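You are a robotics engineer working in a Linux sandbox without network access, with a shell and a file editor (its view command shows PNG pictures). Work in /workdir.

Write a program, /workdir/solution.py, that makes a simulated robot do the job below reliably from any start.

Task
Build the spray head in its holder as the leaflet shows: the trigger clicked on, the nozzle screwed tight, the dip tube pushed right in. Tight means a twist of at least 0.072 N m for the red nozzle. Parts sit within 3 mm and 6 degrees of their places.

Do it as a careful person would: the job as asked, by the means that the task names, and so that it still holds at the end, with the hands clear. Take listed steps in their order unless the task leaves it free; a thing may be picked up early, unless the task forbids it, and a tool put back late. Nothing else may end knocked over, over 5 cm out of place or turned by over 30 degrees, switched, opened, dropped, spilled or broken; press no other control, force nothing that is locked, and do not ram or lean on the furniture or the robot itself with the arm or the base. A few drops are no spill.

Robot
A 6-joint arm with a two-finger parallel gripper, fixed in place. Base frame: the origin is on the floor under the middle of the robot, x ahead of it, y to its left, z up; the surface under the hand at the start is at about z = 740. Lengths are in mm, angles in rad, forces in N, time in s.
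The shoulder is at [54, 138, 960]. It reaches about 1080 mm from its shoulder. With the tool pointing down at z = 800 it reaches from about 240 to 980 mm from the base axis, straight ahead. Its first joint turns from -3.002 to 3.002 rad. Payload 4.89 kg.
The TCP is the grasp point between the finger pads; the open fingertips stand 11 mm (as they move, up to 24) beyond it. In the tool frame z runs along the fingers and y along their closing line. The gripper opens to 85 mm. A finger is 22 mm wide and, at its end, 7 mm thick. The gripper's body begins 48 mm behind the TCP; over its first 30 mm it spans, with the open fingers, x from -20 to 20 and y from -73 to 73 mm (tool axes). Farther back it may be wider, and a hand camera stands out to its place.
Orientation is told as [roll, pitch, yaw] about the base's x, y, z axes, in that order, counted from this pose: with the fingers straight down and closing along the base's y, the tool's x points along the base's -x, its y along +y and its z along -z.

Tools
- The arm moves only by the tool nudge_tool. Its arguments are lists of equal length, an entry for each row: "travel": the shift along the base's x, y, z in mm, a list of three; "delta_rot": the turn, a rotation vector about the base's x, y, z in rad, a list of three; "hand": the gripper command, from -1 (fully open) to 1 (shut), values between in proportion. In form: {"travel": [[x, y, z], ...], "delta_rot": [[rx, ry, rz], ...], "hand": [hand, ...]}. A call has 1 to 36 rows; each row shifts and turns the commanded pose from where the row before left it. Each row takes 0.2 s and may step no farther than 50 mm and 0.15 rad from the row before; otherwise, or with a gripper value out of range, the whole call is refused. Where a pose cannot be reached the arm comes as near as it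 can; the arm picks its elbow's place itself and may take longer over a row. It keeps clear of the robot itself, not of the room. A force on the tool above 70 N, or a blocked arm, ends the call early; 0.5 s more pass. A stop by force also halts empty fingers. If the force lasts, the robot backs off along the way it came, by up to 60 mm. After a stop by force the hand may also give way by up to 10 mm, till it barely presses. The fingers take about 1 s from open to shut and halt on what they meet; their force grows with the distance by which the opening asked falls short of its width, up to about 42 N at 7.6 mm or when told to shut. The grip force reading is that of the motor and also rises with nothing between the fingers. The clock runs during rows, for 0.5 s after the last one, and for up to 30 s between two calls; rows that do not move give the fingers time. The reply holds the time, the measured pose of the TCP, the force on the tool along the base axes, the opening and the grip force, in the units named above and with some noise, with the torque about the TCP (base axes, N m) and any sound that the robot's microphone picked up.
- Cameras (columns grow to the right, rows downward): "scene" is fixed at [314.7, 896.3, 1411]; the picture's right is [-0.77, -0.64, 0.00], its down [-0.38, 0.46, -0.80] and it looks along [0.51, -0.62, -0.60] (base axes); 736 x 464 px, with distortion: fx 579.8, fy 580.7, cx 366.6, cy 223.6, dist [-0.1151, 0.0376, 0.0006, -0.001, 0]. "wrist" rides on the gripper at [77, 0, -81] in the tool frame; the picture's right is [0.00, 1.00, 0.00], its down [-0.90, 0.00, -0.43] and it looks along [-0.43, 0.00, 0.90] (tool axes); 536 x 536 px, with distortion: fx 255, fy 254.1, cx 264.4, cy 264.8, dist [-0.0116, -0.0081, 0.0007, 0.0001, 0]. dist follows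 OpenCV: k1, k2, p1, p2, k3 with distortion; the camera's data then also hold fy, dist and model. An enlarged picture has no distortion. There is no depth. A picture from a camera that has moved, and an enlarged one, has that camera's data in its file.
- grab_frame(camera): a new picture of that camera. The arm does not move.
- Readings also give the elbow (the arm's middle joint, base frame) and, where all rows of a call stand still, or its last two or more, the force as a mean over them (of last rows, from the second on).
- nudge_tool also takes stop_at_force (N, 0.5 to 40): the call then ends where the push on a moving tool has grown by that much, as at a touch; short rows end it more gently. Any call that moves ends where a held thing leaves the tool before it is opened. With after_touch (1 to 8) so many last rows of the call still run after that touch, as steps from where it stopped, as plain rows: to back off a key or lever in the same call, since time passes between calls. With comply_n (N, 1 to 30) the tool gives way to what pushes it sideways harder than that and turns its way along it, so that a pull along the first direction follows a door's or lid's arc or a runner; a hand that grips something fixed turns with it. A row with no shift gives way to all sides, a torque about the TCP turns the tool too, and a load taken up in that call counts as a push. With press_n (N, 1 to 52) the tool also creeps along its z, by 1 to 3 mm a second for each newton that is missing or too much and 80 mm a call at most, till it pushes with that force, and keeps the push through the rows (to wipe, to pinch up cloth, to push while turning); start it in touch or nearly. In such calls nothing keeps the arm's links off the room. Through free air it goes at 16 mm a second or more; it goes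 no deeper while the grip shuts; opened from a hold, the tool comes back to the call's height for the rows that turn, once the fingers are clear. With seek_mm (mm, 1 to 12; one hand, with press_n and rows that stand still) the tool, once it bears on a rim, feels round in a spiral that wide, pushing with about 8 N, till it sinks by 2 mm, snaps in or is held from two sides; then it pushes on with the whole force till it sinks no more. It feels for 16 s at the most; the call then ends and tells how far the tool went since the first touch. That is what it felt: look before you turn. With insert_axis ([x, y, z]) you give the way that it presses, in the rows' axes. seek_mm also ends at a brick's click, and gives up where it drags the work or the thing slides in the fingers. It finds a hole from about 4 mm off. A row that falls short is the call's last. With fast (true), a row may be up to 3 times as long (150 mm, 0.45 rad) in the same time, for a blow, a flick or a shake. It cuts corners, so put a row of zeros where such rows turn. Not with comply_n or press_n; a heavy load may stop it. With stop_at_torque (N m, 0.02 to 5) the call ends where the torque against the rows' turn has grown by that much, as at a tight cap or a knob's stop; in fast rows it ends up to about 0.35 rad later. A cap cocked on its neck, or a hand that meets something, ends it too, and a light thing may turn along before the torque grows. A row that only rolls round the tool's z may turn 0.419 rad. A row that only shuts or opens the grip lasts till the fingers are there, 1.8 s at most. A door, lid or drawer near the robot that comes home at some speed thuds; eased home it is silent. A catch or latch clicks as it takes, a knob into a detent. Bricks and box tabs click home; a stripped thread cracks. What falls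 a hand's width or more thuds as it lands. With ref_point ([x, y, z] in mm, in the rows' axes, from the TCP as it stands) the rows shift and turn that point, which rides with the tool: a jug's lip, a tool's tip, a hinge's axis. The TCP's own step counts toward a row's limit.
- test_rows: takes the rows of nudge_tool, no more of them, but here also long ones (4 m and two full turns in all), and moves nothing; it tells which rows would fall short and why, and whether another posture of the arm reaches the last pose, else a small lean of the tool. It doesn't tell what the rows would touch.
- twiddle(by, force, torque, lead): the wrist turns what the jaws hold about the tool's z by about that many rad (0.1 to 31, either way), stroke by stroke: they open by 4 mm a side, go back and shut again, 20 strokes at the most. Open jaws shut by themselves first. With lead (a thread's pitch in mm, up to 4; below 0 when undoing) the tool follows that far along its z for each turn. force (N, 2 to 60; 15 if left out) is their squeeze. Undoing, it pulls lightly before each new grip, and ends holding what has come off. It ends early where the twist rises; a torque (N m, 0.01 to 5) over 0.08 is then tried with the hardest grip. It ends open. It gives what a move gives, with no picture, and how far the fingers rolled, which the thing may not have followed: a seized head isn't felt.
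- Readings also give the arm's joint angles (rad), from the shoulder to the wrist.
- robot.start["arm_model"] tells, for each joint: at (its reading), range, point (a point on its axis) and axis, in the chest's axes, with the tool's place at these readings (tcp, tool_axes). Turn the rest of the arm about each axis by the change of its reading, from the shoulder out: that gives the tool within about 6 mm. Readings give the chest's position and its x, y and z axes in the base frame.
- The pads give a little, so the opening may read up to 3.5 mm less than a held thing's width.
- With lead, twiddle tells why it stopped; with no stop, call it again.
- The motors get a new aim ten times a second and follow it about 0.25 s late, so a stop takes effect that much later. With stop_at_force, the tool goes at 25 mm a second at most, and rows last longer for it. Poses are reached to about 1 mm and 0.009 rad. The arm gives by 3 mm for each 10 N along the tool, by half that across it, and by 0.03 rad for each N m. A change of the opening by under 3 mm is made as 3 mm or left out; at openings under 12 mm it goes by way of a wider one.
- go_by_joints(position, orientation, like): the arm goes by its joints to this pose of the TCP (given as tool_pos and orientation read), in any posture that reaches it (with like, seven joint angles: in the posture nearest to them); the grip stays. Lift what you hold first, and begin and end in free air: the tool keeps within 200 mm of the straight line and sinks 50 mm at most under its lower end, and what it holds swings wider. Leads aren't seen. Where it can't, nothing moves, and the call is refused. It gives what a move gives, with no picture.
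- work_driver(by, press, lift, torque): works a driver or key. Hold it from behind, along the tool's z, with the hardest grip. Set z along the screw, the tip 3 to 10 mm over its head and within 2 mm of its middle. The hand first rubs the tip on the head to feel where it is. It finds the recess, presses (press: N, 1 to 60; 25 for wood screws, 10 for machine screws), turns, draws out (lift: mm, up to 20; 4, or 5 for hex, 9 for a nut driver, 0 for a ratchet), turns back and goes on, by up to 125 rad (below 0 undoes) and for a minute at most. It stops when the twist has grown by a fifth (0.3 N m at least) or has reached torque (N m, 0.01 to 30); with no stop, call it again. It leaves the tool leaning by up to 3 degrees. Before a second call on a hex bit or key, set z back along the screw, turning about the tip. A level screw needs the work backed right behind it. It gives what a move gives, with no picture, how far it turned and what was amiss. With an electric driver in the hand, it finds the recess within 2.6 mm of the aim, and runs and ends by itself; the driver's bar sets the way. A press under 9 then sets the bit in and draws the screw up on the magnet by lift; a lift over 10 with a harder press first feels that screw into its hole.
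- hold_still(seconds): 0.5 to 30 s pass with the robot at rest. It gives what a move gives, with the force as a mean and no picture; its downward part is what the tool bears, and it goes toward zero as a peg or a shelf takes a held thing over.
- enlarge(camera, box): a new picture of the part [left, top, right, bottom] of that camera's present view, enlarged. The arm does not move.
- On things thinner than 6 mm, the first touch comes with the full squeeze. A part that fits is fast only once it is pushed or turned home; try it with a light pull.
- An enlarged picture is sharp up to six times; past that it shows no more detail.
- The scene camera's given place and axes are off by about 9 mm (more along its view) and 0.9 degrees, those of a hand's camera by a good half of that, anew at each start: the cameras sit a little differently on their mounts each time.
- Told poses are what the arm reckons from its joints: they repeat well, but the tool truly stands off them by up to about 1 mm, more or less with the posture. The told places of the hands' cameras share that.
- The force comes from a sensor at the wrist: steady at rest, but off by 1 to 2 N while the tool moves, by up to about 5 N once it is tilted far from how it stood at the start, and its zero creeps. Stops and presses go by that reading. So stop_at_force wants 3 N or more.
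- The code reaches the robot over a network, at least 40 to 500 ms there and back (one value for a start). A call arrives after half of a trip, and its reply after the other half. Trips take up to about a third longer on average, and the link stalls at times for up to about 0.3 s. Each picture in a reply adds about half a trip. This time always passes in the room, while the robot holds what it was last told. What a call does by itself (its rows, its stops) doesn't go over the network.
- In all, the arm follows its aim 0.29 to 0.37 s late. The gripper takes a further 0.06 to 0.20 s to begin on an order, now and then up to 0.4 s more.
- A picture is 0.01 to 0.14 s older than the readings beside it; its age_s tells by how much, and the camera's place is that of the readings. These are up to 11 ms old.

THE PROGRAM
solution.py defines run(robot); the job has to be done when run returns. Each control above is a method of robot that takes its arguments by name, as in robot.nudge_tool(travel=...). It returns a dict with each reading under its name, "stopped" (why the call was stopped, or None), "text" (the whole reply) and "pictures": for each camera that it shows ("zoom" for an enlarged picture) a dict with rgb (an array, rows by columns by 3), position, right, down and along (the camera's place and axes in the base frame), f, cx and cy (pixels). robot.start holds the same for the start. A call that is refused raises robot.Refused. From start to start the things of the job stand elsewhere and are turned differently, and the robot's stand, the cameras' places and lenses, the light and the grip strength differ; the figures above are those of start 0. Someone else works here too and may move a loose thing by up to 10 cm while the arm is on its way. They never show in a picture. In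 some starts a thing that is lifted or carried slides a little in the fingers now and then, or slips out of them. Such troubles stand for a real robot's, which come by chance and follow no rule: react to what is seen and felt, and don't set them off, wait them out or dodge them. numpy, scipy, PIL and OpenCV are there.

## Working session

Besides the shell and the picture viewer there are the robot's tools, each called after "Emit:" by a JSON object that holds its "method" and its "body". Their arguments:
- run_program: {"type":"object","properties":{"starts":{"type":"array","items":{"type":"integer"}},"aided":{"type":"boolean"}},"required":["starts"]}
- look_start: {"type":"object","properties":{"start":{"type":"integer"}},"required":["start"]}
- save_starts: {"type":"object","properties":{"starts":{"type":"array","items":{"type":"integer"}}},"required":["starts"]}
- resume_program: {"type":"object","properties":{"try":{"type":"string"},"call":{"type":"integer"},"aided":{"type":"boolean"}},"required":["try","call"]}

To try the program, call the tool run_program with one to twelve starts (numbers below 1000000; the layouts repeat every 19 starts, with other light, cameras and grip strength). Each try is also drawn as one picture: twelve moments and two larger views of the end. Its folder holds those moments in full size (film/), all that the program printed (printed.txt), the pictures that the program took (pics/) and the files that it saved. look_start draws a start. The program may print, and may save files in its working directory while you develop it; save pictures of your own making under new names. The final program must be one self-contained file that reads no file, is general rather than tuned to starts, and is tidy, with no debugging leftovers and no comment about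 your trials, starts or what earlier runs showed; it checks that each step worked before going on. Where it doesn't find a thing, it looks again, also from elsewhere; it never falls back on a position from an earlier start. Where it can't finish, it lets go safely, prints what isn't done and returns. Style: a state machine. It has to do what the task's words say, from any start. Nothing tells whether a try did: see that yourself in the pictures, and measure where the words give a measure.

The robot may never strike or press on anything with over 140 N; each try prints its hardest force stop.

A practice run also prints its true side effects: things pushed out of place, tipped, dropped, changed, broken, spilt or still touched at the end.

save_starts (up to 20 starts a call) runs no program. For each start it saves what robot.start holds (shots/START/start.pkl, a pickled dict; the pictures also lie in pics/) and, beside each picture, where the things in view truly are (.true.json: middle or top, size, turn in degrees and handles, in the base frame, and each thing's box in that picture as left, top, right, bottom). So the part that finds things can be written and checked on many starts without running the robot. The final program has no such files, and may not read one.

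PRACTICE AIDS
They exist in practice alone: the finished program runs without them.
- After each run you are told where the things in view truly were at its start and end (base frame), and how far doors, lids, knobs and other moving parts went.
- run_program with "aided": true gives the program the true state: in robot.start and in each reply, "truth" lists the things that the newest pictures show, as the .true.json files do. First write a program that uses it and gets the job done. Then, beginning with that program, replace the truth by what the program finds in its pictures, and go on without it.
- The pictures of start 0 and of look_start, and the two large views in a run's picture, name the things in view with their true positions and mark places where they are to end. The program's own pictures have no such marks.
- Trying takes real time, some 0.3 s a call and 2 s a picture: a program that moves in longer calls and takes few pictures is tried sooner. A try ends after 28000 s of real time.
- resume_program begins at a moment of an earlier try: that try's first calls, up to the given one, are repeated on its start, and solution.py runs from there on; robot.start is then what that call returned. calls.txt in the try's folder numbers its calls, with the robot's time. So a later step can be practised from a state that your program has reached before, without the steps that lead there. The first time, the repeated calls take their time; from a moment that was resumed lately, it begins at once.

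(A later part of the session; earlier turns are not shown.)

Emit:
{"method": "run_program", "body": {"starts": [259,260,261,262,263,264,265,266,267,268,269,270]}}

```text
start 259: the program ran to its end; ended at 747 s after 380 calls; force stops 0; side effects: none; picture: runs/050_start259/film.png
truly, at the start (base frame, mm): spray head holder middle [711.0, 327.0, 772.0], turned 27.0 degrees; pump body middle [747.0, 625.0, 785.0], turned 166.0 degrees; steel spring middle [614.0, 45.0, 756.0], turned -40.0 degrees; blue piston middle [586.0, 185.0, 761.0], turned 16.0 degrees; orange swirl pin middle [831.0, 162.0, 759.0], turned 61.0 degrees; white dip tube middle [610.0, 130.0, 753.0], turned 8.0 degrees; green trigger middle [645.0, 513.0, 765.0], turned -90.0 degrees; red nozzle middle [880.0, 18.0, 750.0], turned 91.0 degrees; blue work board middle [720.0, 320.0, 755.0], turned -90.0 degrees
truly, at the end (base frame, mm): spray head holder middle [711.0, 327.0, 772.0], turned 27.0 degrees; pump body middle [665.0, 302.0, 809.0], turned 27.0 degrees; blue piston middle [664.0, 302.0, 819.0], turned 21.0 degrees; white dip tube middle [754.0, 349.0, 789.0], turned 28.0 degrees; green trigger middle [671.0, 306.0, 834.0], turned 27.0 degrees; red nozzle middle [642.0, 291.0, 844.0], turned 41.0 degrees; blue work board middle [720.0, 320.0, 755.0], turned -90.0 degrees; leaflet middle [1026.0, 322.0, 873.0], turned -88.0 degrees
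done: the spray head is built

start 260: the program ran to its end; ended at 636 s after 290 calls; force stops 0; side effects: none; picture: runs/050_start260/film.png
truly, at the start (base frame, mm): spray head holder middle [576.0, 338.0, 772.0], turned -95.0 degrees; pump body middle [638.0, 666.0, 785.0], turned 0.0 degrees; steel spring middle [482.0, 95.0, 756.0], turned 60.0 degrees; blue piston middle [652.0, 267.0, 761.0], turned -104.0 degrees; orange swirl pin middle [530.0, 149.0, 759.0], turned -135.0 degrees; white dip tube middle [443.0, 327.0, 753.0], turned -79.0 degrees; green trigger middle [506.0, 594.0, 757.0], turned 129.0 degrees; red nozzle middle [637.0, 95.0, 760.0], turned 48.0 degrees
truly, at the end (base frame, mm): spray head holder middle [577.0, 339.0, 772.0], turned -95.0 degrees; pump body middle [582.0, 391.0, 809.0], turned -94.0 degrees; blue piston middle [582.0, 392.0, 819.0], turned -42.0 degrees; white dip tube middle [573.0, 290.0, 789.0], turned -95.0 degrees; green trigger middle [582.0, 383.0, 834.0], turned -93.0 degrees; red nozzle middle [584.0, 416.0, 844.0], turned 59.0 degrees; blue work board middle [570.0, 370.0, 755.0], turned -90.0 degrees; leaflet middle [845.0, 457.0, 873.0], turned -89.0 degrees
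done: the spray head is built

start 261: the program ran to its end; ended at 796 s after 391 calls; force stops 0; side effects: none; picture: runs/050_start261/film.png
truly, at the start (base frame, mm): spray head holder middle [672.0, 399.0, 772.0], turned -60.0 degrees; pump body middle [829.0, 559.0, 785.0], turned -37.0 degrees; steel spring middle [863.0, 92.0, 747.0], turned -85.0 degrees; blue piston middle [872.0, 341.0, 747.0], turned 95.0 degrees; orange swirl pin middle [616.0, 140.0, 759.0], turned 170.0 degrees; white dip tube middle [614.0, 251.0, 753.0], turned -2.0 degrees; green trigger middle [641.0, 584.0, 757.0], turned 150.0 degrees; red nozzle middle [821.0, 98.0, 760.0], turned -132.0 degrees; blue work board middle [720.0, 370.0, 755.0], turned -90.0 degrees
truly, at the end (base frame, mm): spray head holder middle [672.0, 399.0, 772.0], turned -60.0 degrees; pump body middle [645.0, 444.0, 809.0], turned -59.0 degrees; blue piston middle [645.0, 445.0, 819.0], turned 6.0 degrees; white dip tube middle [697.0, 357.0, 789.0], turned -60.0 degrees; green trigger middle [649.0, 438.0, 834.0], turned -59.0 degrees; red nozzle middle [633.0, 466.0, 844.0], turned -112.0 degrees; blue work board middle [720.0, 370.0, 755.0], turned -90.0 degrees; leaflet middle [1034.0, 412.0, 873.0], turned -100.0 degrees
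done: the spray head is built

start 262: the program ran to its end; ended at 758 s after 398 calls; force stops 0; side effects: none; picture: runs/050_start262/film.png
truly, at the start (base frame, mm): spray head holder middle [638.0, 353.0, 772.0], turned -91.0 degrees; pump body middle [715.0, 501.0, 785.0], turned 173.0 degrees; steel spring middle [505.0, 106.0, 756.0], turned -100.0 degrees; blue piston middle [723.0, 231.0, 761.0], turned -24.0 degrees; orange swirl pin middle [491.0, 301.0, 759.0], turned 6.0 degrees; white dip tube middle [475.0, 204.0, 750.0], turned 76.0 degrees; green trigger middle [549.0, 557.0, 757.0], turned -165.0 degrees; red nozzle middle [738.0, 107.0, 760.0], turned 74.0 degrees; blue work board middle [618.0, 354.0, 755.0], turned -91.0 degrees
truly, at the end (base frame, mm): spray head holder middle [639.0, 354.0, 772.0], turned -91.0 degrees; pump body middle [640.0, 406.0, 809.0], turned -90.0 degrees; blue piston middle [640.0, 407.0, 819.0], turned 41.0 degrees; white dip tube middle [639.0, 305.0, 789.0], turned -91.0 degrees; green trigger middle [640.0, 399.0, 834.0], turned -90.0 degrees; red nozzle middle [640.0, 431.0, 844.0], turned 75.0 degrees; blue work board middle [619.0, 354.0, 755.0], turned -91.0 degrees; leaflet middle [907.0, 302.0, 873.0], turned -100.0 degrees
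setback: the body does not go in
setback: the part has left the fingers
done: the spray head is built

start 263: the program ran to its end; ended at 755 s after 342 calls; force stops 0; side effects: none; picture: runs/050_start263/film.png
truly, at the start (base frame, mm): spray head holder middle [628.0, 261.0, 772.0], turned 38.0 degrees; pump body middle [643.0, 516.0, 785.0], turned 120.0 degrees; steel spring middle [769.0, 16.0, 746.0], turned -95.0 degrees; blue piston middle [493.0, 187.0, 761.0], turned 160.0 degrees; orange swirl pin middle [627.0, 109.0, 759.0], turned -138.0 degrees; white dip tube middle [495.0, 72.0, 754.0], turned 98.0 degrees; green trigger middle [536.0, 436.0, 757.0], turned 6.0 degrees; red nozzle middle [715.0, 10.0, 760.0], turned -1.0 degrees; blue work board middle [623.0, 256.0, 755.0], turned -93.0 degrees
truly, at the end (base frame, mm): spray head holder middle [628.0, 261.0, 772.0], turned 38.0 degrees; pump body middle [587.0, 229.0, 809.0], turned 38.0 degrees; blue piston middle [586.0, 228.0, 819.0], turned -168.0 degrees; white dip tube middle [666.0, 291.0, 789.0], turned 38.0 degrees; green trigger middle [593.0, 233.0, 834.0], turned 38.0 degrees; red nozzle middle [567.0, 213.0, 844.0], turned -18.0 degrees; blue work board middle [623.0, 256.0, 755.0], turned -93.0 degrees; leaflet middle [924.0, 257.0, 873.0], turned -96.0 degrees
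done: the spray head is built

start 264: the program ran to its end; ended at 797 s after 425 calls; force stops 0; side effects: none; picture: runs/050_start264/film.png
truly, at the start (base frame, mm): spray head holder middle [740.0, 370.0, 772.0], turned -90.0 degrees; pump body middle [810.0, 650.0, 785.0], turned 76.0 degrees; steel spring middle [867.0, 322.0, 747.0], turned 105.0 degrees; blue piston middle [701.0, 168.0, 761.0], turned -13.0 degrees; orange swirl pin middle [645.0, 224.0, 759.0], turned 41.0 degrees; white dip tube middle [568.0, 195.0, 745.0], turned -91.0 degrees; green trigger middle [682.0, 533.0, 757.0], turned 65.0 degrees; red nozzle middle [841.0, 126.0, 760.0], turned -147.0 degrees
truly, at the end (base frame, mm): spray head holder middle [740.0, 370.0, 772.0], turned -90.0 degrees; pump body middle [740.0, 423.0, 809.0], turned -90.0 degrees; blue piston middle [740.0, 424.0, 819.0], turned 65.0 degrees; white dip tube middle [741.0, 322.0, 789.0], turned -90.0 degrees; green trigger middle [741.0, 415.0, 834.0], turned -90.0 degrees; red nozzle middle [740.0, 448.0, 844.0], turned -148.0 degrees; blue work board middle [720.0, 370.0, 755.0], turned -90.0 degrees; leaflet middle [1010.0, 340.0, 873.0], turned -96.0 degrees
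setback: the trigger is not home
done: the spray head is built

start 265: the program ran to its end; ended at 745 s after 386 calls; force stops 0; side effects: none; picture: runs/050_start265/film.png
truly, at the start (base frame, mm): spray head holder middle [657.0, 324.0, 772.0], turned 85.0 degrees; pump body middle [732.0, 589.0, 785.0], turned -26.0 degrees; steel spring middle [550.0, 69.0, 756.0], turned -13.0 degrees; blue piston middle [460.0, 176.0, 747.0], turned -88.0 degrees; orange swirl pin middle [489.0, 237.0, 759.0], turned -39.0 degrees; white dip tube middle [537.0, 118.0, 754.0], turned 13.0 degrees; green trigger middle [537.0, 445.0, 757.0], turned -58.0 degrees; red nozzle middle [734.0, 77.0, 760.0], turned 145.0 degrees; blue work board middle [620.0, 320.0, 755.0], turned -90.0 degrees
truly, at the end (base frame, mm): spray head holder middle [657.0, 324.0, 772.0], turned 85.0 degrees; pump body middle [652.0, 271.0, 809.0], turned 85.0 degrees; blue piston middle [652.0, 271.0, 819.0], turned -30.0 degrees; white dip tube middle [661.0, 372.0, 789.0], turned 85.0 degrees; green trigger middle [653.0, 279.0, 834.0], turned 85.0 degrees; red nozzle middle [650.0, 246.0, 844.0], turned 142.0 degrees; leaflet middle [878.0, 270.0, 873.0], turned -89.0 degrees; blue work board middle [620.0, 320.0, 755.0], turned -90.0 degrees
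setback: the spring has moved
done: the spray head is built

start 266: the program ran to its end; ended at 587 s after 290 calls; force stops 0; side effects: none; picture: runs/050_start266/film.png
truly, at the start (base frame, mm): spray head holder middle [768.0, 337.0, 772.0], turned 44.0 degrees; pump body middle [829.0, 519.0, 785.0], turned -112.0 degrees; steel spring middle [850.0, 79.0, 756.0], turned 36.0 degrees; blue piston middle [605.0, 269.0, 761.0], turned -31.0 degrees; orange swirl pin middle [779.0, 202.0, 759.0], turned 38.0 degrees; white dip tube middle [679.0, 194.0, 757.0], turned -170.0 degrees; green trigger middle [705.0, 527.0, 757.0], turned 171.0 degrees; red nozzle middle [810.0, 110.0, 760.0], turned -90.0 degrees; blue work board middle [720.0, 370.0, 755.0], turned -90.0 degrees
truly, at the end (base frame, mm): spray head holder middle [767.0, 337.0, 772.0], turned 44.0 degrees; pump body middle [730.0, 300.0, 809.0], turned 44.0 degrees; blue piston middle [729.0, 300.0, 819.0], turned -7.0 degrees; white dip tube middle [803.0, 370.0, 789.0], turned 44.0 degrees; green trigger middle [735.0, 305.0, 834.0], turned 44.0 degrees; red nozzle middle [712.0, 283.0, 844.0], turned -88.0 degrees; blue work board middle [720.0, 370.0, 755.0], turned -90.0 degrees; leaflet middle [997.0, 462.0, 873.0], turned -93.0 degrees
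done: the spray head is built

start 267: the program ran to its end; ended at 818 s after 417 calls; force stops 0; side effects: none; picture: runs/050_start267/film.png
truly, at the start (base frame, mm): spray head holder middle [586.0, 299.0, 772.0], turned 125.0 degrees; pump body middle [741.0, 481.0, 785.0], turned 73.0 degrees; steel spring middle [636.0, -9.0, 756.0], turned 131.0 degrees; blue piston middle [742.0, 185.0, 761.0], turned -160.0 degrees; orange swirl pin middle [672.0, 77.0, 759.0], turned -151.0 degrees; white dip tube middle [539.0, 62.0, 762.0], turned 46.0 degrees; green trigger middle [572.0, 468.0, 757.0], turned -12.0 degrees; red nozzle middle [743.0, 1.0, 760.0], turned -143.0 degrees
truly, at the end (base frame, mm): spray head holder middle [587.0, 299.0, 772.0], turned 125.0 degrees; pump body middle [617.0, 256.0, 809.0], turned 125.0 degrees; blue piston middle [618.0, 255.0, 819.0], turned 95.0 degrees; white dip tube middle [559.0, 339.0, 789.0], turned 125.0 degrees; green trigger middle [613.0, 262.0, 834.0], turned 126.0 degrees; red nozzle middle [632.0, 236.0, 844.0], turned -153.0 degrees; blue work board middle [620.0, 270.0, 755.0], turned -90.0 degrees; leaflet middle [907.0, 234.0, 873.0], turned -84.0 degrees
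setback: the part has left the fingers
setback: the part has left the fingers
setback: the part has left the fingers
done: the spray head is built

start 268: the program ran to its end; ended at 576 s after 283 calls; force stops 0; side effects: none; picture: runs/050_start268/film.png
truly, at the start (base frame, mm): spray head holder middle [735.0, 361.0, 772.0], turned 93.0 degrees; pump body middle [815.0, 511.0, 785.0], turned 16.0 degrees; steel spring middle [666.0, 44.0, 756.0], turned 173.0 degrees; blue piston middle [844.0, 228.0, 761.0], turned -86.0 degrees; orange swirl pin middle [696.0, 94.0, 759.0], turned 144.0 degrees; white dip tube middle [585.0, 76.0, 752.0], turned 120.0 degrees; green trigger middle [689.0, 532.0, 757.0], turned -165.0 degrees; red nozzle middle [789.0, 52.0, 760.0], turned 165.0 degrees; blue work board middle [720.0, 320.0, 755.0], turned -90.0 degrees
truly, at the end (base frame, mm): spray head holder middle [735.0, 361.0, 772.0], turned 94.0 degrees; pump body middle [739.0, 308.0, 809.0], turned 94.0 degrees; blue piston middle [739.0, 307.0, 819.0], turned -13.0 degrees; white dip tube middle [732.0, 409.0, 789.0], turned 94.0 degrees; green trigger middle [738.0, 316.0, 834.0], turned 93.0 degrees; red nozzle middle [740.0, 283.0, 844.0], turned 164.0 degrees; blue work board middle [720.0, 320.0, 755.0], turned -90.0 degrees; leaflet middle [1031.0, 340.0, 873.0], turned -95.0 degrees
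done: the spray head is built

start 269: the program ran to its end; ended at 895 s after 383 calls; force stops 0; side effects: none; picture: runs/050_start269/film.png
truly, at the start (base frame, mm): spray head holder middle [590.0, 320.0, 772.0], turned -90.0 degrees; pump body middle [584.0, 638.0, 785.0], turned 101.0 degrees; steel spring middle [718.0, 302.0, 746.0], turned 132.0 degrees; blue piston middle [549.0, 135.0, 761.0], turned 53.0 degrees; orange swirl pin middle [702.0, 252.0, 759.0], turned -17.0 degrees; white dip tube middle [489.0, 179.0, 766.0], turned 82.0 degrees; green trigger middle [495.0, 513.0, 765.0], turned -90.0 degrees; red nozzle middle [725.0, 16.0, 750.0], turned -114.0 degrees; blue work board middle [570.0, 320.0, 755.0], turned -90.0 degrees; leaflet middle [851.0, 344.0, 873.0], turned -97.0 degrees
truly, at the end (base frame, mm): spray head holder middle [590.0, 321.0, 772.0], turned -90.0 degrees; pump body middle [591.0, 373.0, 809.0], turned -90.0 degrees; blue piston middle [591.0, 374.0, 819.0], turned 134.0 degrees; white dip tube middle [591.0, 272.0, 789.0], turned -90.0 degrees; green trigger middle [591.0, 366.0, 834.0], turned -90.0 degrees; red nozzle middle [591.0, 398.0, 844.0], turned -76.0 degrees; blue work board middle [570.0, 320.0, 755.0], turned -90.0 degrees; leaflet middle [851.0, 344.0, 873.0], turned -97.0 degrees
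setback: the trigger has moved
done: the spray head is built

start 270: the program ran to its end; ended at 573 s after 308 calls; force stops 0; side effects: none; picture: runs/050_start270/film.png
truly, at the start (base frame, mm): spray head holder middle [620.0, 342.0, 772.0], turned 89.0 degrees; pump body middle [713.0, 656.0, 785.0], turned 51.0 degrees; steel spring middle [587.0, 94.0, 756.0], turned -96.0 degrees; blue piston middle [754.0, 179.0, 761.0], turned 113.0 degrees; orange swirl pin middle [506.0, 288.0, 759.0], turned -90.0 degrees; white dip tube middle [517.0, 158.0, 752.0], turned 175.0 degrees; green trigger middle [593.0, 599.0, 757.0], turned 132.0 degrees; red nozzle middle [722.0, 124.0, 760.0], turned 89.0 degrees
truly, at the end (base frame, mm): spray head holder middle [621.0, 342.0, 772.0], turned 89.0 degrees; pump body middle [620.0, 289.0, 809.0], turned 89.0 degrees; blue piston middle [620.0, 288.0, 819.0], turned -160.0 degrees; white dip tube middle [622.0, 390.0, 789.0], turned 89.0 degrees; green trigger middle [620.0, 297.0, 834.0], turned 89.0 degrees; red nozzle middle [619.0, 264.0, 844.0], turned 60.0 degrees; blue work board middle [620.0, 370.0, 755.0], turned -90.0 degrees; leaflet middle [925.0, 454.0, 873.0], turned -98.0 degrees
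done: the spray head is built
```

```bash
cd /workdir && sed -n 1,75p runs/050_start262/debug.txt | cut -c1-170
```

```text
[0] STATE calibrate body t=0 cpu=2
[4] calibration 0.919
[4] STATE find_board body t=3 cpu=3
[5] STATE survey body t=3 cpu=3
[18]   scan holder ['0.90+0.92@[640. 354.]', '0.89+0.57@[640. 354.]', '0.86+0.92@[640. 354.]', '0.84+0.57@[640. 354.]'] 
[18]   scan body ['0.86+0.82@[716. 501.]', '0.60+0.52@[718. 489.]', '0.55+0.61@[717. 522.]', '0.35+0.54@[712. 506.]', '0.34+0.55@[744. 498.]'] 
[18]   scan trigger ['0.87+0.94@[550. 557.]', '0.83+0.94@[550. 557.]', '0.82+0.94@[550. 557.]', '0.82+0.78@[549. 557.]', '0.82+0.93@[550. 557.]'] 
[18]   scan tube ['0.75+0.98@[476. 204.]', '0.72+0.97@[476. 205.]', '0.69+0.73@[481. 224.]', '0.66+0.70@[480. 223.]', '0.65+0.98@[476. 204.]'] 
[18]   scan nozzle ['0.86+0.87@[740. 107.]', '0.85+0.74@[739. 107.]', '0.75+0.55@[740. 106.]', '0.74+0.72@[741. 106.]', '0.72+0.62@[741. 108.]'] 
[18]   scan piston ['0.95+0.88@[724. 232.]', '0.94+0.92@[724. 232.]', '0.92+0.68@[723. 230.]', '0.91+0.68@[723. 230.]', '0.76+0.62@[725. 234.]'] 
[18]   scan pin ['0.64+0.89@[491. 301.]'] 
[18]   scan spring ['0.66+0.81@[509. 105.]', '0.66+0.88@[509. 106.]', '0.57+1.00@[506. 106.]'] 
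[18] survey {'board': array([620., 354., 759.]), 'leaflet': array([911., 301., 873.]), 'holder': array([640., 354., 772.]), 'body': array([716., 501., 785.]), 'trigger': 
[18] STATE find body t=25 cpu=22
[25] study holder 0.906 [639.57 353.62 748.7 ] x->-90.6 z[-0.  0.  1.] middle [639.57 353.62 771.6 ] 
[32]   examine ['0.43(0.86/1.0/1)', '0.43(0.86/1.0/1)', '-1.68(0.45/-0.9/-17)', '0.44(0.87/1.0/1)', '0.44(0.86/1.0/1)']
[32] study body 0.867 [741.04 498.02 748.7 ] x->173.0 z[0. 0. 1.] middle [716.23 501.08 784.7 ] 
[32] STATE plan body t=64 cpu=32
[32] plan True 11 6.704 33 [744.02 497.65 792.24] x->173.0 z[-0. -0. -1.] 6.448 [-3.    0.   43.54] x->0.0 z[ 0.  0. -1.]
[32] STATE pick body t=64 cpu=32
[35] confirm body False 0.76 [ 0.37 -0.39 -0.  ] 0.004
[35] line up [ 0.37 -0.38 -0.  ] [0. 0. 0.]
[39] gripped 23.9 of 24 short 0.0 standoff 63 [-0.1  0.2  0.6] [-0.02, -0.01, 0.01]
[40] STATE carry body t=85 cpu=32
[41] in hand body 0.66 [ 1.3 -0.  -0. ] [-0. -0. -0.]
[41] in hand body 0.86 [ 1.89 -0.04 -1.36] [-0. -0.  0.]
[44] in hand body 0.74 [ 1.32 -0.2   0.  ] [ 0. -0. -0.]
[44] in hand body 0.92 [ 0.42 -0.11  1.49] [-0.   -0.03 -0.  ]
[45] confirm holder False 0.8 [-1.01  0.66  0.  ] -0.007
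[45] line up [-0.48  1.28  0.64] [-0.03 -0.   -0.01]
[47] in hand body 0.93 [-0.02 -0.02 -0.  ] [ 0. -0. -0.]
[47] in hand body 0.92 [ 0.02 -0.01 -0.04] [ 0. -0. -0.]
[48] confirm holder False 0.68 [ 0.25 -2.04  0.  ] 0.003
[48] line up [ 0.01 -2.06  0.  ] [0. 0. 0.]
[50] in hand body 0.93 [-0.01 -0.01  0.  ] [ 0. -0. -0.]
[50] in hand body 0.92 [-0.01 -0.05 -0.01] [ 0. -0. -0.]
[51] confirm holder False 0.75 [-0.15 -2.61  0.  ] -0.004
[51] line up [ 0.14 -2.63  0.  ] [ 0.  0. -0.]
[52] STATE insert body t=100 cpu=34
[54]   stopped: stopped in row 18: the force on the tool changed by as much as was asked; the commanded pose now lies on the row's line, as far along as the tool got
[56] insert 0.4 0 0 out 5.22 [ 0.4 -0.2  0.7]
[58] in hand body 0.91 [-0.01 -0.01  0.  ] [ 0. -0. -0.]
[58] in hand body 0.92 [ 0.02 -0.   -0.04] [-0. -0. -0.]
[60]   stopped: stopped in row 13: the force on the tool changed by as much as was asked; the commanded pose now lies on the row's line, as far along as the tool got
[62] insert 1.2 0 0 out 5.142 [-0.4  0.3  2.6]
[64] in hand body 0.92 [-0.01 -0.01 -0.  ] [ 0. -0. -0.]
[64] in hand body 0.92 [ 0.02 -0.04 -0.05] [ 0. -0. -0.]
[66]   stopped: stopped in row 13: the force on the tool changed by as much as was asked; the commanded pose now lies on the row's line, as far along as the tool got
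[68] insert -0.4 0 0 out 5.181 [-0.2  0.4  2.8]
[70] in hand body 0.9 [-0.03 -0.   -0.  ] [ 0. -0. -0.]
[70] in hand body 0.89 [-0.   -0.03 -0.04] [ 0. -0. -0.]
[72]   stopped: stopped in row 13: the force on the tool changed by as much as was asked; the commanded pose now lies on the row's line, as far along as the tool got
[74] insert 2 0 0 out 5.188 [-0.3  0.1  1.5]
[76] in hand body 0.91 [-0.   -0.03 -0.  ] [0. 0. 0.]
[76] in hand body 0.92 [ 0.04 -0.03 -0.05] [ 0. -0.  0.]
[78]   stopped: stopped in row 13: the force on the tool changed by as much as was asked; the commanded pose now lies on the row's line, as far along as the tool got
[80] insert -1.2 0 0 out 5.109 [0.  0.2 1. ]
[82] in hand body 0.91 [-0.01  0.01 -0.  ] [-0. -0. -0.]
[82] in hand body 0.91 [ 0.04 -0.   -0.07] [ 0. -0.  0.]
[84]   stopped: stopped in row 9: the force on the tool changed by as much as was asked; the commanded pose now lies on the row's line, as far along as the tool got
[86]   stopped: stopped in row 8: the force on the tool changed by as much as was asked; the commanded pose now lies on the row's line, as far along as the tool got
[88] insert 0.8 1 0 out 4.91 [-4.3  0.1  2.9]
[90] in hand body 0.89 [-0.02  0.02 -0.  ] [-0.  0. -0.]
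[90] in hand body 0.91 [ 0.05  0.   -0.11] [ 0. -0. -0.]
[92]   stopped: stopped in row 14: the force on the tool changed by as much as was asked; the commanded pose now lies on the row's line, as far along as the tool got
[94] insert 0.8 -1 0 out 4.801 [ 0.2 -0.1  3.3]
[96] in hand body 0.89 [-0.01 -0.04 -0.  ] [ 0. -0. -0.]
[96] in hand body 0.89 [ 0.02 -0.04 -0.07] [0. 0. 0.]
[98]   stopped: stopped in row 13: the force on the tool changed by as much as was asked; the commanded pose now lies on the row's line, as far along as the tool got
[100] insert -0.4 1 0 out 5.448 [-0.6  0.2  0.8]
[102] in hand body 0.9 [-0.02  0.01 -0.  ] [-0. -0. -0.]
[102] in hand body 0.91 [ 0.07  0.05 -0.14] [-0.  0. -0.]
[104]   stopped: stopped in row 14: the force on the tool changed by as much as was asked; the commanded pose now lies on the row's line, as far along as the tool got
[106] insert -0.4 -1 0 out 4.948 [1.1 0.2 2.4]
[108] in hand body 0.88 [-0.05 -0.01 -0.  ] [0. 0. 0.]
```

```bash
cd /workdir && grep -n -B14 -A8 "setback:" runs/050_start267/debug.txt | cut -c1-170; grep -h "insert\|AFTER tube" runs/050_*/debug.txt | grep -v STATE | awk '{print}' | grep -B3 "AFTER tube" | cut -c1-120
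```

```text
70-[115] AFTER spring 0.696 0.611 [0.69 0.73] [0.92] 0.033 False 1.209  
71-[115] STATE find piston t=216 cpu=48
72-[122]   examine ['-0.05(0.76/-1.0/-4)', '0.40(0.74/1.0/1)', '0.39(0.74/1.0/1)', '0.40(0.74/1.0/1)']
73-[122] study piston 0.742 [743.05 184.79 748.7 ] x->154.1 z[ 0. -0.  1.] middle [743.05 184.79 760.5 ] 
74-[122] STATE plan piston t=226 cpu=51
75-[122] plan True 0 6.959 24.2 [743.05 184.79 786.03] x->-171.1 z[-0.  0. -1.] 4.047 [-0.   -0.   37.33] x->5.2 z[ 0.  0. -1.]
76-[122] STATE pick piston t=226 cpu=52
77-[125] confirm piston False 0.81 [0.58 0.25 0.  ] 0.0
78-[125] line up [0.58 0.25 0.  ] [ 0. -0.  0.]
79-[129] gripped 14.8 of 15.2 short 0.0 standoff 19 [-0.4  0.1  1.2] [0.03, -0.09, 0.02]
80-[130] STATE carry piston t=242 cpu=52
81-[131] in hand piston 0.76 [ 0.73 -0.   -0.  ] [-0.01 -0.    0.  ]
82-[131] in hand piston 0.97 [ 0.38 -0.01  0.11] [-0.01 -0.02 -0.  ]
83-[132]   stopped: stopped in row 16: the held thing left the tool; the commanded pose is now the measured one
84:[132] setback: the part has left the fingers
85-[132] STATE recover piston t=246 cpu=52
86-[133] STATE find piston t=248 cpu=52
87-[136]   scan piston ['0.82+0.55@[770. 170.]', '0.81+0.73@[766. 173.]', '0.75+0.92@[772. 169.]', '0.75+1.00@[768. 172.]'] 
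88-[141]   examine ['0.44(0.83/0.0/-1)', '-0.06(0.42/-0.5/-1)', '0.20(0.67/-0.0/0)', '0.40(0.80/0.0/-1)', '0.42(0.81/0.0/-1)']
89-[141] study piston 0.832 [777.24 166.33 749.99] x->-120.5 z[-0.862  0.507  0.   ] middle [767.07 172.31 749.99] 
90-[141] STATE plan piston t=258 cpu=56
91-[141] plan False 12 4.32 24.2 [779.83 164.81 768.82] x->149.5 z[-0.  0. -1.] 7.739 [693.74 167.13 775.13] x->-150.0 z[-0. -0. -1.]
92-[141] STATE pick piston t=258 cpu=58
--
193-[298] AFTER pin 0.694 0.607 [-0.07 -0.32] [0.47] 0.023 False 0.417  
194-[298] STATE find nozzle t=540 cpu=84
195-[305]   examine ['0.32(0.72/1.0/1)', '0.10(0.48/-1.0/-2)', '0.31(0.72/1.0/1)', '0.32(0.73/1.0/1)']
196-[305] study nozzle 0.723 [743.71   0.87 748.7 ] x->-91.3 z[-0. -0.  1.] middle [743.71   0.87 759.7 ] 
197-[305] STATE plan nozzle t=549 cpu=87
198-[305] plan True 0 6.964 30.0 [743.71   0.87 781.38] x->164.6 z[ 0.  0. -1.] 4.372 [-0.   -0.   32.68] x->65.2 z[ 0.  0. -1.]
199-[305] STATE pick nozzle t=549 cpu=88
200-[308] confirm nozzle False 0.6 [ 0.6  -0.34  0.  ] -0.0
201-[308] line up [ 0.6  -0.34  0.  ] [ 0.  0. -0.]
202-[312] gripped 20.8 of 21.0 short 0.0 standoff 23 [-0.1  0.   1.7] [0.01, -0.03, 0.01]
203-[313] STATE carry nozzle t=565 cpu=88
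204-[314] in hand nozzle 0.91 [ 1.58 -0.01 -0.  ] [ 0.  0. -0.]
205-[314] in hand nozzle 0.99 [ 2.04  0.03 -0.69] [-0. -0.  0.]
206-[315]   stopped: stopped in row 12: the held thing left the tool; the commanded pose is now the measured one
207:[315] setback: the part has left the fingers
208-[315] STATE recover nozzle t=569 cpu=88
209-[316] STATE find nozzle t=571 cpu=88
210-[319]   scan nozzle ['0.88+0.93@[696.  99.]', '0.85+0.80@[695. 100.]', '0.76+0.52@[696.  99.]', '0.75+0.55@[695. 100.]'] 
211-[324]   examine ['0.21(0.55/-1.0/-1)', '0.36(0.76/1.0/1)', '0.34(0.76/1.0/1)', '0.36(0.76/1.0/1)']
212-[324] study nozzle 0.763 [695.96  98.94 748.7 ] x->-50.0 z[-0. -0.  1.] middle [695.96  98.94 759.7 ] 
213-[324] STATE plan nozzle t=580 cpu=92
214-[324] plan True 0 6.966 30.0 [695.96  98.94 781.38] x->172.9 z[ 0. -0. -1.] 4.372 [-0.   -0.   32.68] x->65.2 z[ 0.  0. -1.]
215-[324] STATE pick nozzle t=580 cpu=92
--
233-[344] STATE inspect nozzle t=675 cpu=93
234-[351] base 0.771 [-0.33  1.23 -0.  ] 0.032
235-[351] AFTER nozzle 0.73 0.726 [-0.1  -0.03] [0.37] 0.017 True 0.108  
236-[351] STATE find tube t=684 cpu=94
237-[358]   examine ['0.55(0.96/-0.1/1)', '-0.07(0.58/0.0/8)', '0.55(0.96/-0.1/1)', '0.55(0.96/-0.1/1)']
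238-[358] study tube 0.958 [487.46   7.77 768.09] x->139.4 z[ 0.693  0.716 -0.086] middle [540.1   62.2  761.55] 
239-[358] STATE plan tube t=693 cpu=103
240-[358] plan False 28 6.334 21.9 [587.75 111.48 776.55] x->-134.0 z[-0.06  -0.062 -0.996] 10.416 [714.41 312.2  776.33] x->120.0 z[ 0.013 -0.023 -1.   ]
241-[358] STATE pick tube t=693 cpu=106
242-[361] confirm tube False 0.98 [ 0.14 -0.15 -0.  ] -0.001
243-[361] line up [ 0.26 -0.26  0.  ] [ 0. -0. -0.]
244-[365] gripped 12.7 of 12.9 short 0.0 standoff 19 [-0.6  0.   0.8] [0.0, -0.09, 0.02]
245-[366] STATE put_down tube t=719 cpu=106
246-[367]   stopped: stopped in row 9: the held thing left the tool; the commanded pose is now the measured one
247:[367] setback: the part has left the fingers
248-[367] STATE recover tube t=722 cpu=107
249-[368] STATE find tube t=726 cpu=107
250-[371]   scan tube ['0.87+0.98@[548. 106.]', '0.86+0.98@[548. 106.]', '0.78+0.84@[549. 107.]', '0.74+0.82@[549. 107.]', '0.65+0.98@[548. 106.]'] 
251-[376]   examine ['0.55(0.95/0.0/1)', '0.07(0.66/-0.0/-2)', '0.52(0.95/0.0/1)', '0.53(0.96/0.0/1)']
252-[376] study tube 0.947 [482.08  67.88 751.48] x->119.6 z[0.866 0.5   0.028] middle [547.86 105.89 753.62] 
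253-[376] STATE plan tube t=738 cpu=117
254-[376] plan True 1 5.657 15 [523.98  92.09 773.62] x->30.0 z[ 0.024  0.014 -1.   ] 6.353 [-20.77  -0.    49.  ] x->105.7 z[1. 0. 0.]
255-[376] STATE pick tube t=738 cpu=118
[212] insert 0 0 0 out -1.191 [ 0.1 -0.2  0.7]
[296] insert 0 0 0 out 5.042 [0.6 0.  0.3]
[359] insert 0 0 0 out 2.471 [-0.8  1.5 -0.1]
[376] AFTER tube 0.964 0.748 [0.04 0.04] [-0.19] 0.011 True 0.804  
--
[198] insert 0 0 0 out -0.378 [-0.5  0.2  0.4]
[231] insert 0 0 0 out 4.376 [-0.5 -0.3  0.4]
[269] insert 0 0 0 out 2.696 [-0.9 -0.5 -0.3]
[286] AFTER tube 0.985 0.765 [ 0.08 -0.19] [-0.1] 0.007 True 0.355  
--
[298] insert 0 0 0 out -0.394 [0.4 0.1 1.8]
[332] insert 0 0 0 out 5.048 [0.  0.8 1.2]
[370] insert 0 0 0 out 2.372 [0.2 0.  0. ]
[387] AFTER tube 0.972 0.743 [0.29 0.17] [-0.11] 0.004 True 0.338  
--
[284] insert 0 0 0 out -1.325 [0.  0.2 0.6]
[317] insert 0 0 0 out 4.008 [-0.4 -0.1  0.3]
[377] insert 0 0 0 out 2.492 [-0.4 -0.3 -0.3]
[394] AFTER tube 0.946 0.747 [ 0.23 -0.11] [0.1] 0.005 True 0.486  
--
[250] insert 0 0 0 out -1.136 [-0.2 -0.4  0. ]
[283] insert 0 0 0 out 4.362 [ 0.7 -0.5  1.2]
[321] insert 0 0 0 out 2.283 [ 0.8 -0.8 -0.1]
[338] AFTER tube 0.951 0.751 [-0.13  0.94] [-0.33] 0.005 True 0.951  
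--
[309] insert 0 0 0 out -0.988 [0.3 0.3 0.4]
[342] insert 0 0 0 out 4.001 [ 0.3 -0.2  0.9]
[403] insert 0 0 0 out 2.89 [ 0.  -0.8 -0.4]
[421] AFTER tube 0.973 0.774 [-0.43 -0.31] [-0.42] 0.002 True 0.617  
--
[291] insert 0 0 0 out -0.68 [1.  0.8 0.5]
[325] insert 0 0 0 out 4.921 [1.4 1.3 0.6]
[365] insert 0 0 0 out 2.548 [1.  1.5 0.3]
[382] AFTER tube 0.973 0.775 [-0.46  0.74] [-0.67] 0.003 True 1.074  
--
[197] insert 0 0 0 out -0.545 [0.1 0.4 0.8]
[230] insert 0 0 0 out 4.65 [0.1 0.  1.3]
[269] insert 0 0 0 out 2.913 [0.7 0.8 0.2]
[286] AFTER tube 0.943 0.765 [ 0.3 -0.1] [-0.15] 0.002 True 0.32  
--
[289] insert 0 0 0 out -0.96 [ 0.2 -0.2  2.6]
[341] insert 0 0 0 out 4.449 [-0.6  0.5  1.8]
[397] insert 0 0 0 out 2.778 [-0.8  0.1  0.7]
[413] AFTER tube 0.989 0.77 [ 0.3  -0.16] [-0.01] 0.007 True 0.795  
--
[190] insert 0 0 0 out -0.944 [0.2 0.2 0.7]
[223] insert 0 0 0 out 4.188 [0.1 0.2 1.1]
[261] insert 0 0 0 out 2.68 [-0.3 -0.1  0. ]
[279] AFTER tube 0.988 0.781 [0.49 0.27] [-0.02] 0.008 True 0.558  
--
[267] insert 0 0 0 out -1.047 [0.8 0.4 0.8]
[324] insert 0 0 0 out 4.391 [ 1.2 -0.2  2. ]
[362] insert 0 0 0 out 2.753 [-0.5 -1.2  0.6]
[379] AFTER tube 0.93 0.741 [0.32 0.11] [-0.18] 0.004 True 0.338  
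--
[191] insert 0 0 0 out -1.432 [-0.1 -0.4  1.4]
[224] insert 0 0 0 out 4.206 [-0.7 -0.4  0.5]
[285] insert 0 0 0 out 2.792 [-0.6  0.4 -0.2]
[304] AFTER tube 0.985 0.794 [ 0.33 -0.23] [-0.42] 0.005 True 0.717  
```

```bash
cd /workdir && sed -n 76,110p runs/050_start262/debug.txt | cut -c1-170; ls runs/050_start262 | head -30; grep -h "confirm holder" runs/04[678]_*/debug.txt runs/050_*/debug.txt | awk '{print}' | sort -k5 -n | head -30
```

```text
[108] in hand body 0.87 [ 0.05 -0.03 -0.21] [0. 0. 0.]
[108] setback: the body does not go in
[108] STATE recover body t=180 cpu=37
[109] in hand body 0.9 [-0.01  0.02 -0.  ] [-0. -0. -0.]
[109] in hand body 0.9 [ 0.07  0.02 -0.2 ] [0. 0. 0.]
[110] STATE find body t=187 cpu=38
[117] study holder 0.883 [639.89 353.36 748.7 ] x->-90.6 z[-0. -0.  1.] middle [639.89 353.36 771.6 ] 
[117] STATE replan body t=196 cpu=41
[117] STATE carry body t=196 cpu=41
[118] in hand body 0.89 [-0.01  0.03 -0.  ] [-0.  0.  0.]
[118] in hand body 0.89 [ 0.12  0.04 -0.28] [-0.  0.  0.]
[121] in hand body 0.9 [ 0.   -0.02 -0.  ] [ 0.  0. -0.]
[121] in hand body 0.9 [ 0.14 -0.06 -0.22] [0.   0.01 0.  ]
[122] confirm holder False 0.74 [-0.61 -1.79 -0.  ] -0.006
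[122] line up [-0.12 -1.79 -0.  ] [ 0.    0.   -0.01]
[124] in hand body 0.89 [ 0.02 -0.01 -0.  ] [ 0.  0. -0.]
[124] in hand body 0.91 [ 0.12 -0.03 -0.21] [0. 0. 0.]
[125] confirm holder False 0.73 [-0.47  1.94  0.  ] -0.004
[125] line up [-0.17  1.96 -0.  ] [ 0.  0. -0.]
[127] in hand body 0.88 [-0.03 -0.01 -0.  ] [-0. -0. -0.]
[127] in hand body 0.89 [ 0.09 -0.01 -0.21] [-0.    0.01 -0.  ]
[128] confirm holder False 0.8 [0.28 0.5  0.  ] 0.005
[128] line up [-0.11  0.48  0.  ] [-0. -0.  0.]
[129] STATE insert body t=212 cpu=43
[132] insert 0.4 0 0 out 0.153 [0.  0.3 0.4]
[132] STATE release body t=220 cpu=43
[134] STATE inspect body t=225 cpu=43
[141] base 0.831 [ 0.99 -0.23 -0.  ] 0.003
[141] AFTER body 0.867 0.733 [ 0.09 -0.2 ] [0.42] 0.004 False 0.22  
[141] STATE find spring t=235 cpu=45
[148]   examine ['0.32(0.75/1.0/1)', '0.35(0.76/-1.0/1)', '0.34(0.75/1.0/1)', '0.34(0.75/1.0/1)']
[148] study spring 0.764 [506.3  106.35 762.3 ] x->-159.3 z[-0.  0. -1.] middle [506.3  106.35 755.5 ] 
[148] STATE plan spring t=246 cpu=48
[148] plan True 0 6.57 20.2 [506.31 106.35 780.15] x->-134.3 z[-0.  0. -1.] 2.442 [ 0.   -0.   31.45] x->-14.1 z[-0.  0. -1.]
[148] STATE pick spring t=246 cpu=48
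calls.txt
debug.txt
film
film.png
log.pkl
ov001_25_holder.jpg
ov002_32_body.jpg
ov003_35_confirmbody.jpg
ov004_41_handbody.jpg
ov005_44_handbody.jpg
ov006_45_confirmholder.jpg
ov007_47_handbody.jpg
ov008_48_confirmholder.jpg
ov009_50_handbody.jpg
ov010_51_confirmholder.jpg
ov011_58_handbody.jpg
ov012_64_handbody.jpg
ov013_70_handbody.jpg
ov014_76_handbody.jpg
ov015_82_handbody.jpg
ov016_90_handbody.jpg
ov017_96_handbody.jpg
ov018_102_handbody.jpg
ov019_108_handbody.jpg
ov020_109_handbody.jpg
ov021_117_holder.jpg
ov022_118_handbody.jpg
ov023_121_handbody.jpg
ov024_122_confirmholder.jpg
ov025_124_handbody.jpg
[47] confirm holder False 0.64 [-0.29  0.46 -0.  ] 0.003
[64] confirm holder False 0.64 [ 1.13  0.95 -0.  ] 0.0
[45] confirm holder False 0.68 [-0.49  0.29  0.  ] 0.007
[48] confirm holder False 0.68 [ 0.25 -2.04  0.  ] 0.003
[47] confirm holder False 0.69 [1.48 0.42 0.  ] -0.002
[48] confirm holder False 0.69 [0.55 0.46 0.  ] -0.011
[45] confirm holder False 0.71 [-0.13  0.56  0.  ] 0.001
[67] confirm holder False 0.71 [-0.25 -1.8  -0.  ] -0.016
[391] confirm holder False 0.72 [-0.7   0.22 -0.  ] 0.009
[45] confirm holder False 0.72 [ 0.11 -0.1  -0.  ] 0.001
[45] confirm holder False 0.72 [ 0.26 -0.14  0.  ] 0.003
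[50] confirm holder False 0.72 [-1.17 -0.42  0.  ] -0.007
[125] confirm holder False 0.73 [-0.47  1.94  0.  ] -0.004
[45] confirm holder False 0.73 [-0.62 -0.17  0.  ] -0.004
[45] confirm holder False 0.73 [-0.91  0.56  0.  ] 0.006
[45] confirm holder False 0.73 [-1.28  0.27  0.  ] 0.01
[58] confirm holder False 0.73 [-0.52  0.08  0.  ] 0.003
[122] confirm holder False 0.74 [-0.61 -1.79 -0.  ] -0.006
[51] confirm holder False 0.75 [-0.15 -2.61  0.  ] -0.004
[321] confirm holder False 0.76 [-0.39 -0.28 -0.  ] 0.002
[379] confirm holder False 0.76 [ 0.69 -1.21 -0.  ] 0.0
[45] confirm holder False 0.76 [ 0.49 -0.6   0.  ] 0.001
[45] confirm holder False 0.76 [-0.6  0.6  0. ] 0.005
[50] confirm holder False 0.76 [-0.18  0.48  0.  ] 0.007
[45] confirm holder False 0.77 [-0.06  0.93  0.  ] 0.008
[46] confirm holder False 0.77 [0.58 0.33 0.  ] -0.002
[47] confirm holder False 0.77 [-0.38  0.5  -0.  ] 0.002
[47] confirm holder False 0.77 [0.65 0.74 0.  ] 0.0
[356] confirm holder False 0.78 [ 0.3  -0.94 -0.  ] 0.003
[383] confirm holder False 0.78 [0.38 2.4  0.  ] -0.019
```

```bash
cd /workdir && python3 - <<'E'
import cv2,numpy as np
fs=['ov006_45_confirmholder','ov008_48_confirmholder','ov010_51_confirmholder','ov024_122_confirmholder']
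ims=[cv2.imread(f'runs/050_start262/{f}.jpg') for f in fs]
ims=[cv2.resize(i,(700,700)) for i in ims]
cv2.imwrite('/tmp/a.png',np.vstack([np.hstack(ims[:2]),np.hstack(ims[2:])]))
E
```

```text
(no output)
```

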